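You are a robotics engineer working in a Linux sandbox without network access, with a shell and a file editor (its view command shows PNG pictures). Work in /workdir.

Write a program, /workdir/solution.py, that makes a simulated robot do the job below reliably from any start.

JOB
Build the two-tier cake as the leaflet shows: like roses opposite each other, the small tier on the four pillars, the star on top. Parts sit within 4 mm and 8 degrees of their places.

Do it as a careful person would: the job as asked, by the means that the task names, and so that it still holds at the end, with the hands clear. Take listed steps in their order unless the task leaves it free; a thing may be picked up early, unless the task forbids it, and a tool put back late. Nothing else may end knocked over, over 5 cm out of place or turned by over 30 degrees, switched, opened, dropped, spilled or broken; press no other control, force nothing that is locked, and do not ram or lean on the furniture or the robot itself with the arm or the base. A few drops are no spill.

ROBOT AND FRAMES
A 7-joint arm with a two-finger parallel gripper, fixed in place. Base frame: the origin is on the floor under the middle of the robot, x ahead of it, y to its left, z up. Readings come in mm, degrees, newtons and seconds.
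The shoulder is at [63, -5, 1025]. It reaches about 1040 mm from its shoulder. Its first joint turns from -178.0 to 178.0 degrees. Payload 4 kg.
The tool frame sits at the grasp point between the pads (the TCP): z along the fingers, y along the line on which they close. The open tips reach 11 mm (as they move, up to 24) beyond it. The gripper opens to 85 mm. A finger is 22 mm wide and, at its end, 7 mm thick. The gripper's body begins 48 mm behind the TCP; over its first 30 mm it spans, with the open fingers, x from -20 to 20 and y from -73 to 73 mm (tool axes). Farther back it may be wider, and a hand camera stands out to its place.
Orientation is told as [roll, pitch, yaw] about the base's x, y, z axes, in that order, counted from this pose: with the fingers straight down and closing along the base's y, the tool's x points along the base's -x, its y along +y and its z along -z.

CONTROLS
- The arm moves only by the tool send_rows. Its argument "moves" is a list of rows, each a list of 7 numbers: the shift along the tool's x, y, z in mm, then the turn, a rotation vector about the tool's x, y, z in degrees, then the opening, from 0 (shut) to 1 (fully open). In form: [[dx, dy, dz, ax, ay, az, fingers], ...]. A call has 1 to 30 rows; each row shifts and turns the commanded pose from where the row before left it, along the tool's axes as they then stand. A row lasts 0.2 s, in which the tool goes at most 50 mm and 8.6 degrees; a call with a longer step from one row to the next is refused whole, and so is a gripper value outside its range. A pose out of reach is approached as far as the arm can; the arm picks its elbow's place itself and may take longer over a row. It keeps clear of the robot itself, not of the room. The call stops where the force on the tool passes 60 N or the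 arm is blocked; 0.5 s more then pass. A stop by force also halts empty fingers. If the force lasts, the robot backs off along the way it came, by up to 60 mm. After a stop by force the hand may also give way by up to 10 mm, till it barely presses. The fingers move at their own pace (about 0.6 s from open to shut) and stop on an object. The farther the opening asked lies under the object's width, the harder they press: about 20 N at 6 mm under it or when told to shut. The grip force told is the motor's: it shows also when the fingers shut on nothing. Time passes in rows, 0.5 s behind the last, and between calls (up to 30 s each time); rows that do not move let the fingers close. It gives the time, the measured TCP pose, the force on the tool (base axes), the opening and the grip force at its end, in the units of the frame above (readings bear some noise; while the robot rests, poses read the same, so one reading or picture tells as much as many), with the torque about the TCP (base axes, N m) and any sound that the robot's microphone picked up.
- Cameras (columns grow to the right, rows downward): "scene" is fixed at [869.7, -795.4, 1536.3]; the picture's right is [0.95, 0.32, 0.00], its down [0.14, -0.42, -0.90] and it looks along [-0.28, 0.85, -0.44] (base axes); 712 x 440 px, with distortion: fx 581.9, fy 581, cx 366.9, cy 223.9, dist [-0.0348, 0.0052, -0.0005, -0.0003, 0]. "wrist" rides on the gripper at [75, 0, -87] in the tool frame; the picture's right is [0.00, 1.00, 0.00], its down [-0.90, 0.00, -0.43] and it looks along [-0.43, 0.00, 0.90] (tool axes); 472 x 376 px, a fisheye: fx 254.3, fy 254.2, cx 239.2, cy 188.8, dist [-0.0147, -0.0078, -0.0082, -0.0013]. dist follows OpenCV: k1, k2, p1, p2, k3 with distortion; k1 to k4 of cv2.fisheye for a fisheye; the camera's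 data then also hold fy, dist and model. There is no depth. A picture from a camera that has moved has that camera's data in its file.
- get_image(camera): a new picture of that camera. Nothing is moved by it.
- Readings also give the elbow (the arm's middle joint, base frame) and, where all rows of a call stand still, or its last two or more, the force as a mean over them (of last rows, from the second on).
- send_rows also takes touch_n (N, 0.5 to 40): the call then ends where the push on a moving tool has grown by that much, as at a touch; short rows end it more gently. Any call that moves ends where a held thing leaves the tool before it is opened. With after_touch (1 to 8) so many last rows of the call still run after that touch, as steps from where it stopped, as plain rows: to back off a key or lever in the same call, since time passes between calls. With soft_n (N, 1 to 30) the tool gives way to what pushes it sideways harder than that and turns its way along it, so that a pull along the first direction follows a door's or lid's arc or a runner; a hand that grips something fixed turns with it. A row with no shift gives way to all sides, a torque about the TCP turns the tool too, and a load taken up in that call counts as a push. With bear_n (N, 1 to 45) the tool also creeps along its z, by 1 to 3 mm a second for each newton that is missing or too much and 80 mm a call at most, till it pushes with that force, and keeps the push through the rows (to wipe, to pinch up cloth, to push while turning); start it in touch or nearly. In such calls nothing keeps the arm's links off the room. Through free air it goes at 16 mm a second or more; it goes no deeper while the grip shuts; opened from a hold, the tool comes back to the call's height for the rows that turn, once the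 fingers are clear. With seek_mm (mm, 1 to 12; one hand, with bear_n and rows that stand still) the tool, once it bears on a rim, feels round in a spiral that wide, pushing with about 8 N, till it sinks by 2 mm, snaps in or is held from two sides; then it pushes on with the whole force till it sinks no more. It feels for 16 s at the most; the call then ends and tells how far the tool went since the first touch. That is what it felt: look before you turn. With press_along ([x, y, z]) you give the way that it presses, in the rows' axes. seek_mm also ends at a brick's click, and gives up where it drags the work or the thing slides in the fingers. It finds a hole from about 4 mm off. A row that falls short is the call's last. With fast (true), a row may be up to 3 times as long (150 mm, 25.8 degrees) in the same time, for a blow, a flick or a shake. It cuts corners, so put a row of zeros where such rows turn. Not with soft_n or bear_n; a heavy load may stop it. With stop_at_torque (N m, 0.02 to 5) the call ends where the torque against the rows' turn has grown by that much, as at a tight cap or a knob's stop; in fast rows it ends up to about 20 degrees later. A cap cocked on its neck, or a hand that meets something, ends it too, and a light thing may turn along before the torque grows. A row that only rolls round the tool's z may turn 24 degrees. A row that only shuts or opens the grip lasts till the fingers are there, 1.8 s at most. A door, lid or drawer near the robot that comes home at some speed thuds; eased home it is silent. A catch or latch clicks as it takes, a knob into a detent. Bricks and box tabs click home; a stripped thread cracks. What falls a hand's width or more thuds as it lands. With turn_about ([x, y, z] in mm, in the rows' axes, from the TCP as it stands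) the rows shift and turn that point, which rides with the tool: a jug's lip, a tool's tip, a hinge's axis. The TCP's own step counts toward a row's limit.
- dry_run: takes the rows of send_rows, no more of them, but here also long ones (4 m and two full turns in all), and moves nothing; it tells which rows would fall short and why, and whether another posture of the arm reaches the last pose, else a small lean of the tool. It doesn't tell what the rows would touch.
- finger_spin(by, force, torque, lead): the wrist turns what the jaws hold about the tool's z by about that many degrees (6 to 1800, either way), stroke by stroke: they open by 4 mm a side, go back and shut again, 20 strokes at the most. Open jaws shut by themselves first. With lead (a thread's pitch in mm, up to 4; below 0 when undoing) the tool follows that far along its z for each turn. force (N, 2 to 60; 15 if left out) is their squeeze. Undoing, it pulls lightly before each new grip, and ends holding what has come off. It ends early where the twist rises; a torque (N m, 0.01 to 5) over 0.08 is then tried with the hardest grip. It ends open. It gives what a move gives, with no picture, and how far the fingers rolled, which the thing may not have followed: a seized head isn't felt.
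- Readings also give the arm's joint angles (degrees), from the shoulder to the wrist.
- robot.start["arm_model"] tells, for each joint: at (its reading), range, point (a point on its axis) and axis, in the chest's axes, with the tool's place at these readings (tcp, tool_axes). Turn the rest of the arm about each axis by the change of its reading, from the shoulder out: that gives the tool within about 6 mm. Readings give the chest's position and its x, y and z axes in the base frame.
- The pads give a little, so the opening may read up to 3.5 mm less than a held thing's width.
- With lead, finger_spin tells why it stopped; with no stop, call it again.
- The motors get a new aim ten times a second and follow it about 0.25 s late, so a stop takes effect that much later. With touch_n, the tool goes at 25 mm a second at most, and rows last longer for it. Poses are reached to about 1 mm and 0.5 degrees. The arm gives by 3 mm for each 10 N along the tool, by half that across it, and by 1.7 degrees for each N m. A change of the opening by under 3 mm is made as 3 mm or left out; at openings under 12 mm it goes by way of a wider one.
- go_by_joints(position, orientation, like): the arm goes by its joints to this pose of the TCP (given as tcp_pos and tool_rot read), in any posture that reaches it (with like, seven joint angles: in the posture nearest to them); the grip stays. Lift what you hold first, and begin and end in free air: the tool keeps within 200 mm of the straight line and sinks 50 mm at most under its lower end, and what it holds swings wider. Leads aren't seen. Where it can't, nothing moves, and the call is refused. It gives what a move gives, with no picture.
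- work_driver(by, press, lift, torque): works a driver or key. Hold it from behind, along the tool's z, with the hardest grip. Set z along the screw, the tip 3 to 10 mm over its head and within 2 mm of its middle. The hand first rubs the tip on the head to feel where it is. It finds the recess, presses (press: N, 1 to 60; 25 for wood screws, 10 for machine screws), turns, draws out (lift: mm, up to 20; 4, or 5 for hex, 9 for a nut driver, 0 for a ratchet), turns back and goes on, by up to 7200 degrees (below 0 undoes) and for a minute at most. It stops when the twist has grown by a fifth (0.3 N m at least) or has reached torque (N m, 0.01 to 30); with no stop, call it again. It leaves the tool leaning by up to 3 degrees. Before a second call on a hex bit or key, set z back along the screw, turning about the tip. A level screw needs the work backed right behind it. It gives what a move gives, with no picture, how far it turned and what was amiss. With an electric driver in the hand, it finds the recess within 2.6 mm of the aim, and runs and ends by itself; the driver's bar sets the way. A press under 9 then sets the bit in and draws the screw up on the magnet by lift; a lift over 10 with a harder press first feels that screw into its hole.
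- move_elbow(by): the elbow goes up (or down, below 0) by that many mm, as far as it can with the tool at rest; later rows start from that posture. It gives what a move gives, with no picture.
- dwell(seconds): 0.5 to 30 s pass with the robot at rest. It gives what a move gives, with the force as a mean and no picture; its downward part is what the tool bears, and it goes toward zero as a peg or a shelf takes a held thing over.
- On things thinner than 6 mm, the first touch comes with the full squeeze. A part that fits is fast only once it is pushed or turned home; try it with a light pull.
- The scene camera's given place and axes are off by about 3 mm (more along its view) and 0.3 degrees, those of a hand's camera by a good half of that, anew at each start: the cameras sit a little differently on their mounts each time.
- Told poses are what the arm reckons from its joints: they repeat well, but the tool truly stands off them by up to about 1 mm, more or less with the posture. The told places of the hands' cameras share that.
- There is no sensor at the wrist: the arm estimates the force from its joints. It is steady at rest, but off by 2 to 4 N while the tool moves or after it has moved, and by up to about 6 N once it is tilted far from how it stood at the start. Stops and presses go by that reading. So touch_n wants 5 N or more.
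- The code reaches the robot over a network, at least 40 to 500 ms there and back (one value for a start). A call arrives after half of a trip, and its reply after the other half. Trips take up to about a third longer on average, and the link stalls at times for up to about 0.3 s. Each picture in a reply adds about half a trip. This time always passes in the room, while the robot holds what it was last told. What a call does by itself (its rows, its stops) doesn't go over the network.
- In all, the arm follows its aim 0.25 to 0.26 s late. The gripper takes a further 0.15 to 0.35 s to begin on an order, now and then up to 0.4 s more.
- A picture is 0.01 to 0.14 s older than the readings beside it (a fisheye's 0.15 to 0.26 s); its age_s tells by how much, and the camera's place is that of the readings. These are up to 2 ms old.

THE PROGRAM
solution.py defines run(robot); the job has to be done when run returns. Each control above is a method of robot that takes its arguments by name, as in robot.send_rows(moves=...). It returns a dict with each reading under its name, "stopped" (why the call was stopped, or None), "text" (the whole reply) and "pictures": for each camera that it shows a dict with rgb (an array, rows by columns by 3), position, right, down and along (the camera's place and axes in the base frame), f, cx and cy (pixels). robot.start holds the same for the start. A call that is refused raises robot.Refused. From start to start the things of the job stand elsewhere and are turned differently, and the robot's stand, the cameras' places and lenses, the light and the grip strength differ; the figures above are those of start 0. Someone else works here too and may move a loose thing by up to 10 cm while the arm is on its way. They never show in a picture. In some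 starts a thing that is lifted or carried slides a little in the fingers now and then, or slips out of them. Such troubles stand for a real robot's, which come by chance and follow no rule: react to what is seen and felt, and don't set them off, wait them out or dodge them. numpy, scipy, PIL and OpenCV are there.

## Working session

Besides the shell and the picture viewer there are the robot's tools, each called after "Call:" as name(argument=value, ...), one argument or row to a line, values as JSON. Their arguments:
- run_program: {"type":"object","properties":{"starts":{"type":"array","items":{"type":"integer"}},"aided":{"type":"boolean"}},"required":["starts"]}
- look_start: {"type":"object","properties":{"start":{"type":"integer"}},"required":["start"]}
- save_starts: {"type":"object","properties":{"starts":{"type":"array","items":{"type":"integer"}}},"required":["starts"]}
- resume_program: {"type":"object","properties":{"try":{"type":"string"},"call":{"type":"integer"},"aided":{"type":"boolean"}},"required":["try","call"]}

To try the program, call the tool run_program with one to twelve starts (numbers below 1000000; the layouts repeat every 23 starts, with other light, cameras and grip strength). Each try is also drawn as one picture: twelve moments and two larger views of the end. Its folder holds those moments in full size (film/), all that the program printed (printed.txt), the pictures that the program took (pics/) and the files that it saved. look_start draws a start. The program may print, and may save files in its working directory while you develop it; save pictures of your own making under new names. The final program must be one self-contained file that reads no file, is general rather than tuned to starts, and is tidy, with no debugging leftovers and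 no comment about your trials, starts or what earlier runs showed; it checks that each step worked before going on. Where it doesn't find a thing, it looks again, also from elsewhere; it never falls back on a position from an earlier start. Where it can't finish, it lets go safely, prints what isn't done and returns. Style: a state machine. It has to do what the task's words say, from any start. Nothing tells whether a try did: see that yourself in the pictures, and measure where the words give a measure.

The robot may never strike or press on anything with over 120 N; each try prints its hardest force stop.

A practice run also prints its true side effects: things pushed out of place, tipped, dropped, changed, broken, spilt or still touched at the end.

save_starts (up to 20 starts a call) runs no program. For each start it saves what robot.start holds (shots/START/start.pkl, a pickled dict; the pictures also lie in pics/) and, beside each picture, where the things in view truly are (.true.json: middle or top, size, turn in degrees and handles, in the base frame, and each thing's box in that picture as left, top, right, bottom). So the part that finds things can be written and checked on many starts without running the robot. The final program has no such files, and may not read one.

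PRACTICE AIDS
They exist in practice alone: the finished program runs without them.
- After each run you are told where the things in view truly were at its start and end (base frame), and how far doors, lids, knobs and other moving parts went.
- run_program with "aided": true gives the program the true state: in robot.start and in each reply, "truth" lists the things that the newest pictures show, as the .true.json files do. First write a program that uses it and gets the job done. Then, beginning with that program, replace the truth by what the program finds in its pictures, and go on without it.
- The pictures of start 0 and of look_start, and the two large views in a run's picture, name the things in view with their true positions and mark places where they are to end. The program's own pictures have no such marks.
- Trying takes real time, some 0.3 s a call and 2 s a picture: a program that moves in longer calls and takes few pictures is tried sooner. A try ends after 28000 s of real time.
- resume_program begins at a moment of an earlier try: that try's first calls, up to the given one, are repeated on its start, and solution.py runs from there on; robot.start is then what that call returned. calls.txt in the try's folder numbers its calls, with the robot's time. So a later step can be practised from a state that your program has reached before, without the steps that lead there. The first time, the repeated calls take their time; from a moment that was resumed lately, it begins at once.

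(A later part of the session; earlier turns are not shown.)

```bash
cd /workdir && ls && wc -l src/*.py && cat mk.sh && cat src/a_head.py src/b_cam.py src/c_model.py
```

```text
__pycache__
cal.pkl
camlib.py
dev
explib.py
kin0.py
lib.py
mk.sh
mont.py
offline.py
pics
runs
shots
solution.py
src
start0
sv.py
t1.py
t2.py
t3.py
t4.py
t5.py
t6.py
t7.py
t8.py
t9.py
tools_view.py
tr.py
v
  170 src/a_head.py
   82 src/b_cam.py
  163 src/c_model.py
   97 src/d_arm.py
  261 src/e_see.py
  204 src/f_parts.py
  332 src/g_plan.py
  375 src/h_job.py
    4 src/z_run.py
 1688 total
#!/bin/bash
# usage: mk.sh [extra files]  -> solution.py (and lib.py for offline use)
cd /workdir; cat src/[a-w]_*.py > lib.py; cat lib.py "$@" > solution.py; python3 -m py_compile solution.py
"""Builds the two-tier cake of the leaflet: roses, pillars, small tier, star.

Lengths are in mm, angles in degrees, places in the robot's base frame unless noted.
"""
import enum
import functools
import itertools
from collections import namedtuple

import cv2
import numpy as np
from scipy import ndimage
from scipy.optimize import least_squares
from scipy.spatial.transform import Rotation

# --------------------------------------------------------------------------------------
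# Dimensions of the kit and of the hand
# --------------------------------------------------------------------------------------
COUNTER_HEIGHT = 850.0          # nominal; measured anew from the large tier
CAKE_HEIGHT, CAKE_RADIUS, BOARD_RADIUS = 82.0, 101.0, 125.0
ROSE_HOLES = [(78.0, 0), (0, 78.0), (-78.0, 0), (0, -78.0)]
PILLAR_HOLES = [(46.7, 46.7), (-46.7, 46.7), (-46.7, -46.7), (46.7, -46.7)]
ROSE_HOLE, PILLAR_HOLE, PLATE_HOLE, STAR_HOLE = 6.9, 12.1, 10.3, 7.5    # diameters

# The bench frame has its origin on the counter under the star's socket in the rack,
# x along the rack, away from the cakes, and y towards the wall.
RACK_HEIGHT, SOCKET_DEPTH = 30.0, 25.0
RACK_OUTLINE = (-130.0, 130.0, -82.0, 21.0)
RACK_ROSE_SOCKETS = [(-90.0, -60.0), (-30.0, -60.0), (30.0, -60.0), (90.0, -60.0)]
RACK_PILLAR_SOCKETS = [(-112.0, 0), (-60.0, 0), (60.0, 0), (112.0, 0)]
COUNTER_FRONT, COUNTER_END = -124.0, -665.0
LEAFLET_WIDTH, LEAFLET_LENGTH, LEAFLET_LEAN = 420.0, 303.0, 29.0

# A part's own origin is the point by which it is gripped; its axis runs to its tip.
ROSE_TIP, ROSE_BASE, ROSE_MIDDLE, ROSE_TOP, ROSE_RADIUS = 40.0, 9.5, 1.5, -9.0, 13.0
PILLAR_TIP, PILLAR_BASE, PILLAR_CAP, PILLAR_TOP, PILLAR_RADIUS = 106.0, 36.0, -12.0, -24.0, 11.0
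STAR_TIP, STAR_RADIUS, STAR_THICKNESS = 72.0, 26.0, 6.0
PLATE_RADIUS, PLATE_THICKNESS, STAND_HEIGHT, STAND_RADIUS = 82.0, 4.0, 45.0, 36.0
TIER_RADIUS, TIER_HEIGHT = 50.0, 52.0

FULL_OPENING, FINGER_WIDTH = 85.0, 22.0
SPARE_OPENING = 11.0            # how much wider than a part the fingers come and go
APPROACH, HOVER = 45.0, 20.0    # the last straight way to a part; a tip's height over its hole
POLE, POLE_RADIUS = np.array([-61.0, 174.0]), 30.0          # the mast on the robot's stand

X, Y, Z = np.eye(3)
FINGERS_DOWN = np.diag([-1.0, 1.0, -1.0])


class Trouble(Exception):
    """A step did not work; the state machine decides how to go on."""


# --------------------------------------------------------------------------------------
# Geometry
# --------------------------------------------------------------------------------------
def unit(v):
    v = np.asarray(v, float)
    return v / np.maximum(np.linalg.norm(v, axis=-1, keepdims=True), 1e-9)


def length(v):
    return np.linalg.norm(v, axis=-1)


def dot(a, b):
    return np.sum(a * b, axis=-1)


def sin(angle):
    return np.sin(np.radians(angle))


def cos(angle):
    return np.cos(np.radians(angle))


def angle_between(a, b):
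    return np.degrees(np.arccos(np.clip(dot(unit(a), unit(b)), -1, 1)))


def heading(angle):
    """The level direction at that angle from the base's x."""
    return np.stack([cos(angle), sin(angle), np.zeros_like(angle, float)], -1)


def bearing(v):
    return np.degrees(np.arctan2(v[..., 1], v[..., 0]))


def wrap(angle, period=360.0):
    return (angle + period / 2) % period - period / 2


def turn(axis, angle):
    return Rotation.from_rotvec(unit(axis) * np.asarray(angle, float)[..., None],
                                degrees=True).as_matrix()


def axes(z, x):
    """The rotation with that z axis whose x axis is nearest to x."""
    z = unit(z)
    x = unit(x - z * dot(x, z)[..., None])
    z = np.broadcast_to(z, x.shape)
    return np.stack([x, np.cross(z, x), z], -1)


def ring(radius, count=24):
    return radius * heading(np.arange(count) * 360.0 / count)


def flat(points):
    """Points of a plane as points in space."""
    return np.pad(np.asarray(points, float), ((0, 0), (0, 1)))


class Pose(namedtuple("Pose", "p R")):
    """A place and a rotation."""

    def apply(self, points):
        return np.asarray(points, float) @ self.R.T + self.p

    def local(self, points):
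        return (np.asarray(points, float) - self.p) @ self.R

    def times(self, other):
        return Pose(self.apply(other.p), self.R @ other.R)

    def inverse(self):
        return Pose(-self.p @ self.R, self.R.T)

    def shifted(self, by):
        return Pose(self.p + by, self.R)

    def turned(self, axis, angle, about):
        rotation = turn(axis, angle)
        return Pose(about + rotation @ (self.p - about), rotation @ self.R)

    def gap(self, other):
        """Distance and angle to another pose."""
        angle = Rotation.from_matrix(self.R.T @ other.R).magnitude()
        return length(other.p - self.p), np.degrees(angle)

    @property
    def yaw(self):
        return bearing(self.R[:, 0])

    @property
    def axis(self):
        return self.R[:, 2]


def level_pose(x, y, z, yaw):
    return Pose(np.array([x, y, z], float), turn(Z, yaw))


def stacked(poses):
    return np.array([pose.p for pose in poses]), np.array([pose.R for pose in poses])


def line(start, goal, step=8.0, swing=4.0):
    """Poses along the straight way from start (left out) to goal."""
    distance, angle = start.gap(goal)
    count = int(max(1, np.ceil(distance / step), np.ceil(angle / swing)))
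    shares = np.arange(1, count + 1)[:, None] / count
    whole = Rotation.from_matrix(start.R.T @ goal.R).as_rotvec()
    rotations = start.R @ Rotation.from_rotvec(shares * whole).as_matrix()
    return [Pose(p, R) for p, R in zip(start.p + shares * (goal.p - start.p), rotations)]


# --------------------------------------------------------------------------------------
# The wrist camera
# --------------------------------------------------------------------------------------
class View:
    """A fisheye picture. mount is the shared, calibrated error of the camera's seat."""

    def __init__(self, picture, tool, opening, mount):
        self.rgb = np.asarray(picture["rgb"], np.float32)
        self.tool, self.opening, self.mount = tool, opening, mount
        left, _, right = np.linalg.svd(
            np.column_stack([picture["right"], picture["down"], picture["along"]]))
        self.told = Pose(np.array(picture["position"], float), left @ right)
        self.focal = np.array([picture["f"], picture["fy"]], float)
        self.centre = np.array([picture["cx"], picture["cy"]], float)
        self.lens = np.r_[np.asarray(picture["dist"], float)[::-1], 1.0]
        self.tints = {}

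    @property
    def pose(self):
        error = Rotation.from_rotvec(self.mount[3:], degrees=True).as_matrix()
        return self.told.times(Pose(self.mount[:3], error))

    @property
    def eye(self):
        return self.told.apply(self.mount[:3])

    def project(self, points):
        q = self.pose.local(points)
        off_axis = np.maximum(np.hypot(q[..., 0], q[..., 1]), 1e-9)
        angle = np.arctan2(off_axis, q[..., 2])
        bent = angle * np.polyval(self.lens, np.minimum(angle, 1.2) ** 2)
        return q[..., :2] * (bent / off_axis)[..., None] * self.focal + self.centre

    def ray(self, pixels):
        offset = (np.asarray(pixels, float) - self.centre) / self.focal
        bent = angle = np.maximum(length(offset), 1e-9)
        for _ in range(10):
            angle = bent / np.polyval(self.lens, np.minimum(angle, 1.2) ** 2)
        return np.concatenate([offset * (np.sin(angle) / bent)[..., None],
                               np.cos(angle)[..., None]], -1) @ self.pose.R.T

    def on_plane(self, pixels, point, normal=Z):
        rays = self.ray(pixels)
        return self.eye + rays * (dot(point - self.eye, normal) / dot(rays, normal))[..., None]

    def sample(self, image, points):
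        """The image's values where these points show."""
        pixels = self.project(points).astype(np.float32)
        rows = np.resize(pixels, (-(-pixels.size // 2048), 1024, 2))
        values = cv2.remap(image, rows, None, cv2.INTER_LINEAR)
        values = values.reshape((-1,) + image.shape[2:])[:pixels.size // 2]
        return values.reshape(pixels.shape[:-1] + image.shape[2:])

    @property
    def unhidden(self):
        """1 where the picture shows the room, 0 on the hand and beyond the lens's rim."""
        if not hasattr(self, "_unhidden"):
            mask = np.zeros(self.rgb.shape[:2], np.float32)
            cv2.circle(mask, tuple(int(c) for c in self.centre), int(0.99 * self.focal[0]), 1.0, -1)
            mask[:2] = mask[-2:] = mask[:, :2] = mask[:, -2:] = 0
            for corners in finger_solids(self.opening):
                pixels = self.project(self.tool.apply(corners)).round().astype(np.int32)
                cv2.fillConvexPoly(mask, cv2.convexHull(pixels), 0.0)
            self._unhidden = cv2.erode(mask, np.ones((3, 3), np.uint8))
        return self._unhidden

    def sees(self, points):
        return self.sample(self.unhidden, points) > 0.99

    def scale(self, point):
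        """Pixels for each mm at that point."""
        return self.focal[0] / length(point - self.eye)


def intersect(eyes, rays):
    """The point nearest to all rays, and its largest distance from one."""
    eyes, rays = np.asarray(eyes), np.asarray(rays)
    across = np.eye(3) - rays[:, :, None] * rays[:, None, :]
    point = np.linalg.lstsq(across.sum(0), np.einsum("nij,nj->i", across, eyes), rcond=None)[0]
    return point, length(np.einsum("nij,nj->ni", across, point - eyes)).max()


# --------------------------------------------------------------------------------------
# Shapes of the hand and of the obstacles
# --------------------------------------------------------------------------------------
def finger_tip(opening):
    """How far the fingertips reach beyond the TCP."""
    return np.sqrt(57.0 ** 2 - (opening / 2 - 5.5) ** 2) - 32.0


def finger_sections(opening):
    """The links of the finger at +y: (half width along x, outline in y and z)."""
    pad, tip = opening / 2, finger_tip(opening)
    elbow = (np.interp(opening, [0, 40, 85], [63, 68, 73]),
             np.interp(opening, [0, 40, 85], [-59, -75, -90]))
    return [
        (11.0, [(pad, tip), (pad + 7, tip), (pad + 7, tip - 38), (pad, tip - 38)]),
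        (8.5, [(pad + 7, tip - 7), (pad + 13.5, tip - 7), (pad + 13.5, tip - 38),
               (pad + 7, tip - 38)]),
        (15.0, [(pad + 2, tip - 38), (pad + 14, tip - 37), (pad + 32, tip - 45),
                (pad + 33, tip - 56), (pad + 2, tip - 56)]),
        (19.5, [(pad + 2, tip - 56), (pad + 35, tip - 55), (elbow[0], elbow[1] + 4),
                (elbow[0] - 2, elbow[1] - 8), (30, -95), (8, -85)]),
    ]


def finger_solids(opening):
    """The corners of the convex pieces of both fingers and the palm, in the tool frame."""
    solids = [np.array(list(itertools.product((-12, 12), (-30, 30), (-48, -90))), float)]
    for (half, outline), side in itertools.product(finger_sections(opening), (-1, 1)):
        solids.append(np.array([(x, side * y, z) for x in (-half, half) for y, z in outline]))
    return solids


@functools.lru_cache(maxsize=64)
def hand_spheres(opening):
    """Rows of x, y, z and radius that cover the hand, its cameras and the last link."""
    spheres = []
    for (half, outline), side in itertools.product(finger_sections(opening), (-1, 1)):
        for a, b in zip(outline, outline[1:] + outline[:1]):
            count = int(np.ceil(length(np.subtract(b, a)) / (9 if half < 12 else 14)))
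            spheres += [(x, side * y, z, 0) for y, z in np.linspace(a, b, count, endpoint=False)
                        for x in (-half, 0, half)]
    spheres += [(0, y, -68, 21) for y in (-20, 0, 20)]
    spheres += [(0, 0, z, 39) for z in range(-105, -170, -16)]
    spheres += [(0, 0, z, 47) for z in range(-190, -330, -24)]
    spheres += [(x, y, z, 1) for x in (-56, -43, -30) for y in (-17, 0, 17)
                for z in (-80, -93, -106, -120)]
    spheres += [(80, y, -100, 21) for y in (-8, 8)] + [(52, 0, -118, 14)]
    spheres += [(x, y, -150, 20) for x in (45, 62) for y in (-30, -10, 10, 30)]
    return np.array(spheres, float)


class Box:
    def __init__(self, frame, xs, ys, zs):
        spans = np.array([xs, ys, zs], float)
        self.frame = Pose(frame.apply(spans.mean(1)), frame.R)
        self.half = np.abs(spans[:, 1] - spans[:, 0]) / 2

    def distance(self, points):
        beyond = np.abs(self.frame.local(points)) - self.half
        return length(np.maximum(beyond, 0)) + np.minimum(beyond.max(-1), 0)


class Cylinder:
    def __init__(self, point, axis, radius, start, end):
        self.middle = point + axis * (start + end) / 2
        self.axis, self.radius, self.half = axis, radius, abs(end - start) / 2

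    def distance(self, points):
        offset = points - self.middle
        along = offset @ self.axis
        out = np.sqrt(np.maximum(dot(offset, offset) - along ** 2, 0)) - self.radius
        up = np.abs(along) - self.half
        return np.hypot(np.maximum(out, 0), np.maximum(up, 0)) + np.minimum(np.maximum(out, up), 0)


def clearance(solids, places, rotations, spheres):
    """For each tool pose, the least gap between the spheres and the solids."""
    points = spheres[:, :3] @ np.swapaxes(rotations, 1, 2) + places[:, None]
    reach = (length(spheres[:, :3]) + spheres[:, 3]).max()
    least = np.full(len(places), 100.0)
    for solid in solids:
        near = (solid.distance(places) < reach + least) & (least > -5)
        if near.any():
            gaps = (solid.distance(points[near]) - spheres[:, 3]).min(1)
            least[near] = np.minimum(least[near], gaps)
    return least


# --------------------------------------------------------------------------------------
# The arm's reach
# --------------------------------------------------------------------------------------
class Kinematics:
    """The arm as ball joint, hinge and ball joint, with the elbow near its top."""

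    SWIVELS = np.array([-45.0, -30.0, -15.0, 0.0, 15.0, 30.0, 45.0])
    FLANGE = np.diag([-1.0, -1.0, 1.0])

    def __init__(self, start):
        model = start["arm_model"]
        points = np.array(model["point"], float) + start["chest position"]
        self.shoulder = np.array([points[0, 0], points[0, 1], points[1, 2]])
        self.upper, self.fore = length(points[3] - points[1]), length(points[5] - points[3])
        self.hand = length(np.add(model["tcp"], start["chest position"]) - points[5])
        self.limit = np.array(model["range"], float)[:, 1]

    def solve(self, places, rotations):
        """Joint angles for each pose, and their strain: about 0 at ease, inf out of reach."""
        wrist = (places - self.hand * rotations[:, :, 2])[:, None]
        span = length(wrist - self.shoulder)[..., None]
        along = (wrist - self.shoulder) / span
        up = unit(Z - along * along[..., 2:])
        near = np.clip((self.upper ** 2 + span ** 2 - self.fore ** 2) / (2 * self.upper * span),
                       -1, 1)
        swivel = self.SWIVELS[None, :, None]
        upper = near * along + np.sqrt(1 - near ** 2) * (
            cos(swivel) * up + sin(swivel) * np.cross(along, up))
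        elbow = self.shoulder + self.upper * upper
        fore = unit(wrist - elbow)
        hinge = unit(np.cross(upper, fore))
        frame = np.stack([np.cross(hinge, fore), hinge, fore], -1)
        m = np.swapaxes(frame, -1, -2) @ (rotations @ self.FLANGE)[:, None]

        forward = np.sign(dot(np.cross(Z, upper), hinge) + 1e-9)
        q1 = bearing(upper * forward[..., None])
        side = heading(q1 + 90)
        joints = np.stack([
            q1, angle_between(upper, Z) * forward,
            -np.degrees(np.arctan2(dot(np.cross(side, hinge), upper), dot(side, hinge))),
            angle_between(upper, fore), -bearing(m[..., :2, 2]),
            np.degrees(np.arccos(np.clip(m[..., 2, 2], -1, 1))),
            -np.degrees(np.arctan2(m[..., 2, 1], -m[..., 2, 0]))], -1)

        shares = np.linspace(0, 1, 5)[:, None, None, None]
        links = np.concatenate([self.shoulder + shares * (elbow - self.shoulder),
                                elbow + shares * (wrist - elbow),
                                np.broadcast_to(wrist + shares * (places[:, None] - wrist),
                                                (5,) + elbow.shape)])
        from_pole = length(links[..., :2] - POLE).min(0) - POLE_RADIUS - 65
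        from_base = length(links[10:, ..., :2] - self.shoulder[:2]).min(0) - 150
        room = np.stack([self.limit[3] - 3 - joints[..., 3], joints[..., 3] - 14,
                         self.limit[4] - 10 - np.abs(joints[..., 4]),
                         self.limit[5] - 4 - joints[..., 5], joints[..., 5] - 12,
                         self.limit[6] - 7 - np.abs(joints[..., 6]),
                         from_pole / 3, from_base / 3], -1)
        strain = np.exp(-np.maximum(room, 0) / 8).sum(-1) + (self.SWIVELS / 45) ** 2
        strain[room.min(-1) < 0] = np.inf
        best, rows = strain.argmin(1), np.arange(len(places))
        return joints[rows, best], strain[rows, best]

    def strain(self, poses):
        return self.solve(*stacked(poses))[1]

    def rotations(self, joints):
        """The tool's rotations at these joint angles."""
        result = np.eye(3)
        for axis, angles in zip((Z, Y, -Z, Y, -Z, Y, -Z), joints.T):
            result = result @ turn(axis, angles)
        return result @ self.FLANGE

    def outward(self, point):
        return unit((point - self.shoulder) * [1, 1, 0])
```

```bash
cd /workdir && cat src/d_arm.py src/e_see.py
```

```text
# --------------------------------------------------------------------------------------
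# Moving the arm
# --------------------------------------------------------------------------------------
class Arm:
    """The robot in absolute poses: pose is the measured one, aim the commanded one."""

    def __init__(self, robot):
        self.robot = robot
        self.kinematics = Kinematics(robot.start)
        self.mount = np.zeros(6)
        self.read(robot.start)
        self.aim = self.pose
        self.asked = min(self.opening, FULL_OPENING)
        self.camera = self.pose.inverse().times(
            View(robot.start["pictures"]["wrist"], self.pose, self.opening, self.mount).told)

    def read(self, reply):
        rotation = Rotation.from_euler("xyz", reply["tool_rot"], degrees=True).as_matrix()
        self.pose = Pose(np.array(reply["tcp_pos"], float), rotation @ FINGERS_DOWN)
        self.opening = reply["grip_width"]
        self.force = np.array(reply["ft_force"], float)
        self.joints = np.array(reply["joint angles"], float)
        self.stopped = reply.get("stopped")

    def rows(self, path):
        result = []
        for before, after in zip([self.aim] + path, path):
            step = before.inverse().times(after)
            swing = Rotation.from_matrix(step.R).as_rotvec(degrees=True)
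            result.append([float(v) for v in (*step.p, *swing, self.asked / FULL_OPENING)])
        return result

    def follow(self, path, **guard):
        """Goes through the poses, a row each. False if the arm was stopped or fell short."""
        path = path + path[-1:]
        for first in range(0, len(path), 30):
            piece = path[first:first + 30]
            self.read(self.robot.send_rows(moves=self.rows(piece), **guard))
            self.aim = piece[-1]
            distance, angle = self.pose.gap(self.aim)
            if self.stopped or distance > 6 or angle > 3:
                self.aim = self.pose
                return False
        return True

    def straight(self, goal, step=20.0, swing=6.0, **guard):
        return self.follow(line(self.aim, goal, step, swing), **guard)

    def glide(self, path, step=45.0, swing=8.0):
        """Follows a finely sampled path with a soft start and end."""
        gaps = np.array([a.gap(b) for a, b in zip([self.aim] + path, path)])
        effort = np.r_[0, np.cumsum(np.maximum(gaps[:, 0] / step, gaps[:, 1] / swing) + 1e-6)]
        count = int(np.ceil(effort[-1])) + 3
        speeds = np.minimum(np.minimum(np.arange(1, count + 1), np.arange(count, 0, -1)) / 3, 1)
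        poses, result = [self.aim] + path, []
        for mark in np.interp(np.cumsum(speeds) / speeds.sum() * effort[-1], effort,
                              np.arange(len(poses))):
            index = min(int(mark), len(path) - 1)
            step_between = poses[index].inverse().times(poses[index + 1])
            share = mark - index
            swing_between = Rotation.from_matrix(step_between.R).as_rotvec()
            result.append(poses[index].times(Pose(
                share * step_between.p, Rotation.from_rotvec(share * swing_between).as_matrix())))
        return self.follow(result)

    def reaches(self, path):
        """Asks the robot whether it can follow the path from its present posture."""
        picks = np.unique(np.linspace(0, len(path) - 1, min(len(path), 28)).round().astype(int))
        reply = self.robot.dry_run(moves=self.rows([path[i] for i in picks]))
        return "fall short" not in reply["text"]

    def jump(self, goal, like):
        """Changes the posture; for free air only."""
        orientation = Rotation.from_matrix(goal.R @ FINGERS_DOWN).as_euler("xyz", degrees=True)
        try:
            self.read(self.robot.go_by_joints(position=goal.p.tolist(), like=list(like),
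                                              orientation=orientation.tolist()))
        except self.robot.Refused:
            return False
        arrived = not self.stopped and self.pose.gap(goal)[0] < 6
        self.aim = goal if arrived else self.pose
        return arrived

    def grip(self, opening):
        self.asked = float(np.clip(opening, 0, FULL_OPENING))
        self.read(self.robot.send_rows(moves=self.rows([self.aim])))

    def rest(self):
        self.read(self.robot.dwell(seconds=0.5))

    def look(self):
        picture = self.robot.get_image(camera="wrist")["pictures"]["wrist"]
        view = View(picture, self.pose, self.opening, self.mount)
        view.tool = view.told.times(self.camera.inverse())
        return view


# --------------------------------------------------------------------------------------
# Finding the cakes, the rack and the leaflet
# --------------------------------------------------------------------------------------
def top_view(view, frame, reach, pitch, image=None):
    """The picture laid onto the frame's x-y plane: (points, values, visible)."""
    steps = np.arange(-reach, reach + pitch / 2, pitch)
    points = frame.p + steps[None, :, None] * frame.R[:, 0] + steps[:, None, None] * frame.R[:, 1]
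    return points, view.sample(view.rgb if image is None else image, points), view.sees(points)


def dark_spot(view, point, diameter, slack=3.0):
    """The middle of the round, level hole of that size near the point, or None."""
    pitch = diameter / 24
    points, rgb, visible = top_view(view, Pose(point, np.eye(3)), diameter + slack, pitch)
    grey = rgb.mean(-1)
    near = length(points - point) < diameter / 2 + slack
    if not visible[near].all():
        return None
    dark, light = np.percentile(grey[near], 4), np.percentile(grey[visible], 70)
    if dark > 0.8 * light:
        return None
    labels, count = ndimage.label(grey < (dark + light) / 2)
    for label in range(1, count + 1):
        inside = points[labels == label]
        size = 2 * pitch * np.sqrt(len(inside) / np.pi)
        middle = inside.mean(0)
        if (0.65 < size / diameter < 1.35 and length(middle - point) < slack
                and length(inside - middle).max() < 0.65 * size + 0.4):
            return middle
    return None


def dark_dots(view, height):
    """Where small dark dots on a lighter ground would lie, were they at that height."""
    grey = cv2.GaussianBlur(view.rgb.mean(-1), (0, 0), 0.6)
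    ground = cv2.morphologyEx(grey, cv2.MORPH_CLOSE, np.ones((25, 25), np.uint8))
    mask = ((grey < 0.68 * ground) & (ground > 70)).astype(np.uint8)
    _, _, stats, middles = cv2.connectedComponentsWithStats(mask)
    area, box = stats[1:, 4], stats[1:, 2] * stats[1:, 3]
    middles = middles[1:][(area >= 4) & (area < 600) & (area > 0.45 * box)]
    middles = middles[view.ray(middles)[:, 2] < -0.15]
    points = view.on_plane(middles, height * Z)
    return points[view.sees(points)] if len(points) else points


def fit_level(model, seen):
    """The level pose that lays the model's points onto the seen ones, and the worst miss."""
    a, b = model - model.mean(0), seen - seen.mean(0)
    rotation = turn(Z, np.degrees(np.arctan2(np.cross(a, b)[:, 2].sum(), dot(a, b).sum())))
    pose = Pose(seen.mean(0) - rotation @ model.mean(0), rotation)
    return pose, length(pose.apply(model) - seen).max()


def match_pattern(pattern, dots, least, slack=4.0):
    """Level poses under which at least that many of the pattern's points fall on dots."""
    found = []
    spacing = length(dots[:, None] - dots[None])
    for pair in itertools.combinations(range(len(pattern)), 2):
        model = pattern[list(pair)]
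        for ends in np.argwhere(np.abs(spacing - length(model[1] - model[0])) < slack):
            pose = fit_level(model, dots[ends])[0]
            gaps = length(pose.apply(pattern)[:, None] - dots[None])
            hit = gaps.min(1) < slack
            if hit.sum() >= least:
                pose, miss = fit_level(pattern[hit], dots[gaps.argmin(1)[hit]])
                found.append((-hit.sum(), miss, pose))
    return [pose for _, _, pose in sorted(found, key=lambda entry: entry[:2])]


def nearest_quarter(pose, yaw):
    """The fourfold symmetric pose, turned by quarters to lie nearest to that yaw."""
    return Pose(pose.p, turn(Z, yaw + wrap(pose.yaw - yaw, 90.0)))


CAKE_HOLES = flat(ROSE_HOLES + PILLAR_HOLES)
CAKE_HOLE_SIZES = [ROSE_HOLE] * 4 + [PILLAR_HOLE] * 4


def cake_holes(view, cake, slack=3.0):
    """The open holes of the large tier that show: {index: place}."""
    spots = {index: dark_spot(view, point, CAKE_HOLE_SIZES[index], slack)
             for index, point in enumerate(cake.apply(CAKE_HOLES))}
    return {index: spot for index, spot in spots.items() if spot is not None}


def find_cake(view, height, yaw=0.0):
    """The pose of the large tier's top, from at least four open holes."""
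    best, most = None, 3
    for guess in match_pattern(CAKE_HOLES, dark_dots(view, height), 4, 5.0)[:12]:
        guess = nearest_quarter(guess, yaw)
        holes = cake_holes(view, guess, 5.0)
        if len(holes) > most and is_icing(view, guess.apply(ring(45.0))):
            pose, miss = fit_level(CAKE_HOLES[list(holes)], np.array(list(holes.values())))
            if miss < 4:
                best, most = pose, len(holes)
    return best


def is_icing(view, points):
    """Whether the points look plain and pale."""
    seen = view.sees(points)
    if seen.sum() < 6:
        return False
    rgb = view.sample(view.rgb, points[seen])
    pale = (rgb.min(-1) > 0.55 * rgb.max(-1)) & (rgb.mean(-1) > 0.6 * np.median(rgb.mean(-1)))
    return pale.mean() > 0.75 and np.median(rgb.mean(-1)) > np.median(view.rgb.mean(-1))


def calibrate(views, cake):
    """Fits the camera's seat (in place) and the large tier's pose to its holes in all views."""
    mount, sightings = views[0].mount, []
    for view in views:
        holes = cake_holes(view, cake, 7.0)
        if len(holes) >= 5:
            sightings.append((view, list(holes), view.project(np.array(list(holes.values())))))
    if len(sightings) < 3:
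        raise Trouble("the large tier's holes do not show in enough pictures")

    def misses(values):
        mount[:] = values[:6]
        pose, slips = level_pose(*values[6:10]), values[10:].reshape(-1, 3)
        parts = [(view.project(pose.apply(CAKE_HOLES[index]) + slip) - pixels).ravel() / 0.2
                 for (view, index, pixels), slip in zip(sightings, slips)]
        return np.concatenate(parts + [values[:3] / 1.8, values[3:6] / 0.2, slips.ravel() / 0.3])

    fit = least_squares(misses, np.r_[mount, cake.p, cake.yaw, np.zeros(3 * len(sightings))],
                        loss="soft_l1", f_scale=2.0)
    mount[:] = fit.x[:6]
    return level_pose(*fit.x[6:10]), np.sqrt(np.mean(fit.fun ** 2))


def blueness(view):
    rgb = view.rgb + 4
    return (rgb[..., 2] - rgb[..., 0]) / (rgb[..., 2] + rgb[..., 0])


def find_rack(views, counter, cake):
    """The bench frame, from the rack's row of rose sockets on its blue top."""
    left, right, front, back = RACK_OUTLINE
    top = flat(list(itertools.product(np.linspace(left + 7, right - 7, 18),
                                      np.linspace(front + 7, -20, 6))))
    sockets, blues, guesses = flat(RACK_ROSE_SOCKETS), [blueness(view) for view in views], []
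    for view, blue in zip(views, blues):
        dots = dark_dots(view, counter + RACK_HEIGHT)
        if len(dots) > 1:
            on_blue = view.sample(blue, dots + 8 * X) > 0.03
            guesses += [guess for guess in match_pattern(sockets, dots[on_blue], 2, 3.0)
                        if guess.local(cake.p)[0] < 0]

    def score(guess):
        points = guess.apply(top)
        seen = np.array([view.sees(points) & (angle_between(view.eye - points, Z) < 45)
                         for view in views])
        blue = seen * np.array([view.sample(image, points) for view, image in zip(views, blues)])
        is_blue = blue > max(0.6 * np.median(blue.max(0)), 0.07)
        return np.mean(is_blue.sum(0) >= np.maximum(seen.sum(0) / 2, 1))

    best = max(guesses, key=score, default=None)
    return None if best is None or score(best) < 0.87 else best.shifted(-RACK_HEIGHT * Z)


def refine_rack(views, bench):
    """The bench frame fitted to the rose sockets in several views, or None."""
    sockets, model, seen = flat(RACK_ROSE_SOCKETS) + RACK_HEIGHT * Z, [], []
    for view, socket in itertools.product(views, sockets):
        point = bench.apply(socket)
        if angle_between(view.eye - point, Z) < 35:
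            spot = dark_spot(view, point, ROSE_HOLE, 6.0)
            if spot is not None:
                model.append(socket)
                seen.append(spot)
    if len(np.unique(model, axis=0)) < 2:
        return None
    return fit_level(np.array(model), np.array(seen))[0]


def beads(view, guess, radius):
    """How well a ring of pink beads shows around the guess: their redness over the icing's."""
    rgb = view.rgb + 4
    red = (rgb[..., 0] - rgb[..., 1]) / (rgb[..., 0] + rgb[..., 1])
    on, inside = guess + ring(radius, 60), guess + ring(radius - 10, 60)
    seen = view.sees(on) & view.sees(inside)
    if seen.sum() < 20:
        return 0.0
    return float(np.median((view.sample(red, on) - view.sample(red, inside))[seen]))


def find_tier_top(view, height, allowed):
    """The star's hole in the small tier's top, at that height and an allowed place, or None."""
    dots = [point for point in dark_dots(view, height) if allowed(point)
            and is_icing(view, point + ring(25.0)) and beads(view, point, TIER_RADIUS - 4) > 0.012]
    spots = [dark_spot(view, point, STAR_HOLE) for point in dots]
    spots = [spot for spot in spots if spot is not None]
    return max(spots, key=lambda spot: beads(view, spot, TIER_RADIUS - 4), default=None)


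def find_tier(views, base, yaw, allowed):
    """The pose of the small tier's underside, which is at the height base, or None."""
    tops = [(view, find_tier_top(view, base + TIER_HEIGHT, allowed)) for view in views]
    tops = [(view, top) for view, top in tops if top is not None]
    if not tops:
        return None
    middle = np.median([top for _, top in tops], axis=0) - TIER_HEIGHT * Z
    plate, radius, turns = middle + PLATE_THICKNESS * Z, length(PILLAR_HOLES[0]), []
    for view, top in tops:
        centre = np.r_[top[:2], plate[2]]
        for point in dark_dots(view, plate[2]):
            spot = dark_spot(view, point, PLATE_HOLE) if abs(length(point - centre) - radius) < 4 \
                else None
            if spot is not None:
                turns.append(wrap(bearing(spot - centre) - 45 - yaw, 90.0))
    if len(turns) < 2:
        return None
    turns = turns[0] + wrap(np.array(turns) - turns[0], 90.0)
    return level_pose(*middle, yaw + np.mean(turns[np.abs(turns - np.median(turns)) < 3]))


def leaflet_frame(bench, middle, foot, yaw):
    """The leaflet's face: origin in the middle of its foot, x to the right, y up the sheet."""
    return bench.times(Pose(np.array([middle, foot, 0.0]),
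                            turn(Z, yaw) @ turn(X, 90 - LEAFLET_LEAN)))


def find_leaflet(views, bench, cake):
    """The leaflet's face behind the large tier: the plane on which the views agree."""
    greys = [cv2.GaussianBlur(view.rgb.mean(-1), (0, 0), 1.2) for view in views]
    details = [np.clip((grey - cv2.GaussianBlur(grey, (0, 0), 6)) / 15, -1, 1) for grey in greys]
    sheet = flat(list(itertools.product(np.arange(-150, 151, 6), np.arange(10, 200, 6))))
    middle, behind = bench.local(cake.p)[:2] + [0, BOARD_RADIUS]

    def showing(view, points):
        over_cake = view.on_plane(view.project(points), cake.p)
        return view.sees(points) & ((length(over_cake - cake.p) > CAKE_RADIUS + 5)
                                    | (points[..., 2] > cake.p[2]))

    def agreement(place):
        points = leaflet_frame(bench, middle, *place).apply(sheet)
        seen = np.array([showing(view, points) for view in views])
        values = seen * np.array([view.sample(d, points) for view, d in zip(views, details)])
        power = (values ** 2).sum(0)
        return (values.sum(0) ** 2 - power).sum() / (((seen.sum(0) - 1) * power).sum() + 100)

    best = max(itertools.product(behind + np.arange(-10, 180, 8), range(-16, 17, 4)), key=agreement)
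    best = max((np.add(best, step) for step in itertools.product(range(-6, 7, 2), range(-3, 4))),
               key=agreement)
    if agreement(best) < 0.25:
        return None

    def edges(shift):
        face, contrast = leaflet_frame(bench, middle, *best), 0.0
        for side, view in itertools.product((-1, 1), views):
            inside, outside = (face.apply(flat([(shift + side * (LEAFLET_WIDTH / 2 + across), up)
                                                for up in range(10, 200, 8)])) for across in (-5, 5))
            step = (view.sample(view.rgb, inside) - view.sample(view.rgb, outside))[:, 0]
            contrast += np.clip(step, -20, 40)[showing(view, inside) & showing(view, outside)].sum()
        return contrast

    face = leaflet_frame(bench, middle, *best)
    return face.shifted(max(range(-140, 141, 4), key=edges) * face.R[:, 0])
```

```bash
cd /workdir && cat src/f_parts.py
```

```text
# --------------------------------------------------------------------------------------
# Finding the roses
# --------------------------------------------------------------------------------------
def tint(view, colour):
    """How much of the colour each pixel has; 0 where it is merely tinged."""
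    if colour not in view.tints:
        r, g, b = np.moveaxis(view.rgb, -1, 0)
        amount, least = {"pink": (np.minimum(r - g, r + 2 * b - 3 * g), 0.13),
                         "yellow": (np.minimum(np.minimum(r, g) - b, 5 * g - 2 * r - 3 * b), 0.26),
                         "green": (g - np.maximum(r, b), 0.04)}[colour]
        purity = amount / (view.rgb.max(-1) + 25)
        view.tints[colour] = amount * np.clip(purity / least - 0.7, 0, 1).astype(np.float32)
    return view.tints[colour]


def facing(view, point):
    """A frame at the point whose z runs along the line of sight."""
    return Pose(point, axes(point - view.eye, view.pose.R[:, 0]))


def head_at(view, colour, point, sizes=(250, 760)):
    """The middle of the rose head that shows at the point, as far away as that, or None."""
    for _ in range(2):
        points, amount, _ = top_view(view, facing(view, point), 27, 0.75, tint(view, colour))
        off = length(points - point)
        level = np.percentile(amount[off < 10], 70)
        if level < 18:
            return None
        mask = ndimage.binary_closing(amount > 0.42 * level, iterations=2)
        mask = ndimage.binary_opening(ndimage.binary_fill_holes(mask), iterations=5)
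        labels, count = ndimage.label(mask)
        if not labels[off < 10].any():
            return None
        inside = points[labels == np.bincount(labels[(off < 10) & mask]).argmax()]
        point = inside.mean(0)
    whole = sizes[0] < len(inside) * 0.75 ** 2 < sizes[1] and length(inside - point).max() < 20
    return point if whole else None


def head_rays(view, colour):
    """Lines of sight to the patches of that colour."""
    smooth = cv2.GaussianBlur(tint(view, colour), (0, 0), 3.0) * view.unhidden
    peaks = (smooth == cv2.dilate(smooth, np.ones((15, 15), np.uint8))) & (smooth > 18)
    pixels = np.argwhere(peaks)[np.argsort(-smooth[peaks])[:14], ::-1]
    return view.ray(pixels.astype(float))


def locate_head(views, colour, point):
    """The head near the point from all views that show it: (place, those views), or None."""
    for _ in range(2):
        spots = [(view, head_at(view, colour, point)) for view in views
                 if view.scale(point) > 0.5 and view.sees(facing(view, point).apply(ring(12, 8))).all()]
        looked = len(spots)
        spots = [(view, unit(spot - view.eye)) for view, spot in spots if spot is not None]
        while True:
            if len(spots) < max(2, looked / 2):
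                return None
            eyes, rays = np.array([view.eye for view, _ in spots]), np.array([r for _, r in spots])
            point, miss = intersect(eyes, rays)
            if miss < 3.5:
                break
            spots.pop(int(length(np.cross(rays, point - eyes)).argmax()))
        if angle_between(rays[:, None], rays[None]).max() < 12:
            return None
    return point, [view for view, _ in spots]


def find_heads(views, colour, plausible):
    """The places of the rose heads of that colour, the best seen first."""
    sights = [(view, head_rays(view, colour)) for view in views]
    tried, heads = [], []
    for (one, rays_one), (other, rays_other) in itertools.combinations(sights, 2):
        for rays in itertools.product(rays_one, rays_other):
            point, miss = intersect([one.eye, other.eye], rays)
            if miss > 5 or not plausible(point) or any(length(point - p) < 9 for p in tried):
                continue
            tried.append(point)
            found = locate_head(views, colour, point)
            if found and plausible(found[0]):
                heads.append(found)
                tried.append(found[0])
    result = []
    for place, _ in sorted(heads, key=lambda head: -len(head[1])):
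        if all(length(place - other) > 18 for other in result):
            result.append(place)
    return result


def stem_axis(views, head, allowed):
    """The allowed direction from the head's middle to the stem's tip; None if no stem shows."""
    along = np.arange(14.0, ROSE_TIP + 8, 2.0)
    weights = np.where(along < ROSE_TIP - 3, 1.0, np.where(along > ROSE_TIP + 1, -1.5, 0.0))
    greens = [cv2.GaussianBlur(tint(view, "green"), (0, 0), 1.2 * view.scale(head))
              for view in views]

    def scores(directions):
        points = head + directions[:, None] * along[:, None]
        total = sum(view.sample(green, points) @ weights / (weights > 0).sum()
                    for view, green in zip(views, greens))
        return np.where(allowed(directions), total / len(views), -99)

    rises = np.linspace(-1, 1, 2000)
    directions = heading(np.arange(2000) * 137.508) * np.sqrt(1 - rises ** 2)[:, None] \
        + rises[:, None] * Z
    best = directions[scores(directions).argmax()]
    grid = flat(list(itertools.product(np.linspace(-0.12, 0.12, 17), repeat=2)))
    directions = unit(best + grid @ axes(best, np.array([0.6, 0.8, 0.1])).T)
    values = scores(directions)
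    return directions[values.argmax()] if values.max() > 4 else None


def stem_marks(view, rose):
    """Lines of sight to the stem's middle near the guess, and to its tip (or None)."""
    sight = unit(rose.p - view.eye)
    slant = length(np.cross(sight, rose.axis))
    across, green = unit(np.cross(sight, rose.axis)), tint(view, "green")
    clear = (ROSE_RADIUS + 3) / max(slant, 0.01) if dot(sight, rose.axis) > -0.3 else 17.0
    offsets, marks, levels = np.arange(-8, 8.1, 0.4), [], []
    for along in np.arange(clear, ROSE_TIP - 3, 2.0):
        points = rose.p + along * rose.axis + offsets[:, None] * across
        amount = view.sample(green, points)
        labels = ndimage.label(amount > 0.6 * amount.max())[0]
        run = labels == labels[amount.argmax()]
        if amount.max() > 8 and not run[0] and not run[-1] and run.sum() < 20:
            marks.append(points[run].mean(0))
            levels.append(amount.max())
    marks = [mark for mark, level in zip(marks, levels) if level > 0.5 * np.median(levels)]
    if len(marks) < 2:
        return [], None
    onward = unit(marks[-1] - marks[0]) if len(marks) > 4 else rose.axis
    points = np.mean(marks[-3:], axis=0) + np.arange(0, 24, 0.25)[:, None] * onward
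    fades = view.sample(green, points) < 0.35 * np.median(levels)
    tip = points[fades.argmax()] if fades.any() and view.sees(points[fades.argmax()]) else None
    return unit(np.array(marks) - view.eye), None if tip is None else unit(tip - view.eye)


def moved(part, change):
    """The part shifted by change[:3] and turned about its own x and y by change[3:]."""
    swing = Rotation.from_rotvec([*change[3:5], 0], degrees=True).as_matrix()
    return Pose(part.p + change[:3], part.R @ swing)


def fit_rose(views, colour, guess, doubt):
    """The rose's pose from its head and stem; doubt is the guess's, in mm and degrees.

    Returns the pose and the number of views that show the tip."""
    rose, change = guess, np.zeros(5)
    for _ in range(3):
        sights = []
        for view in views:
            head = head_at(view, colour, rose.p + ROSE_MIDDLE * rose.axis)
            if head is not None:
                sights.append((view.eye, unit(head - view.eye), *stem_marks(view, rose)))
        if not sights:
            return None, 0

        def misses(values):
            pose, parts = moved(guess, values), [values / doubt]
            for eye, head, stem, tip in sights:
                parts.append(np.cross(head, pose.p + ROSE_MIDDLE * pose.axis - eye) / 0.8)
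                if len(stem):
                    parts.append(stem @ unit(np.cross(pose.p - eye, pose.axis))
                                 * length(pose.p - eye) / 0.5)
                if tip is not None:
                    parts.append(np.cross(tip, pose.p + (ROSE_TIP - 0.5) * pose.axis - eye) / 0.4)
            return np.concatenate(parts)

        change = least_squares(misses, change, loss="soft_l1", f_scale=2.0).x
        rose = moved(guess, change)
    return rose, sum(tip is not None for *_, tip in sights)


def along_axis(point, axis):
    """A pose with that origin and z axis, its x axis as high as can be."""
    return Pose(point, axes(axis, Z + 0.01 * X))


def lying_rose(views, colour, head, floor):
    """The pose of the rose with that head, or None if its stem does not show."""
    axis = stem_axis(views, head, lambda ways: head[2] + ROSE_TIP * ways[:, 2] > floor - 2)
    if axis is None:
        return None
    rose, tips = fit_rose(views, colour, along_axis(head, axis), np.array([20, 20, 20, 30, 30]))
    return along_axis(rose.p, rose.axis) if tips else None


def held_rose(view, colour, guess):
    """The pose of the rose in the hand, or None if its tip does not show."""
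    head = head_at(view, colour, guess.p)
    if head is None:
        return None
    axis = stem_axis([view], head, lambda ways: angle_between(ways, guess.axis) < 35)
    if axis is None:
        return None
    start = Pose(guess.p, axes(axis, guess.R[:, 0]))
    rose, tips = fit_rose([view], colour, start, np.array([2, 2, 2, 15, 15]))
    return rose if tips else None


def rose_shows(view, colour, rose):
    """Whether the head's colour fills the place where the rose should be."""
    points = facing(view, rose.p).apply(np.concatenate([ring(radius, 16) for radius in (4, 7.5)]))
    amount = view.sample(tint(view, colour), points)
    return np.mean(amount > max(6, 0.15 * np.percentile(amount, 80))) > 0.85
```

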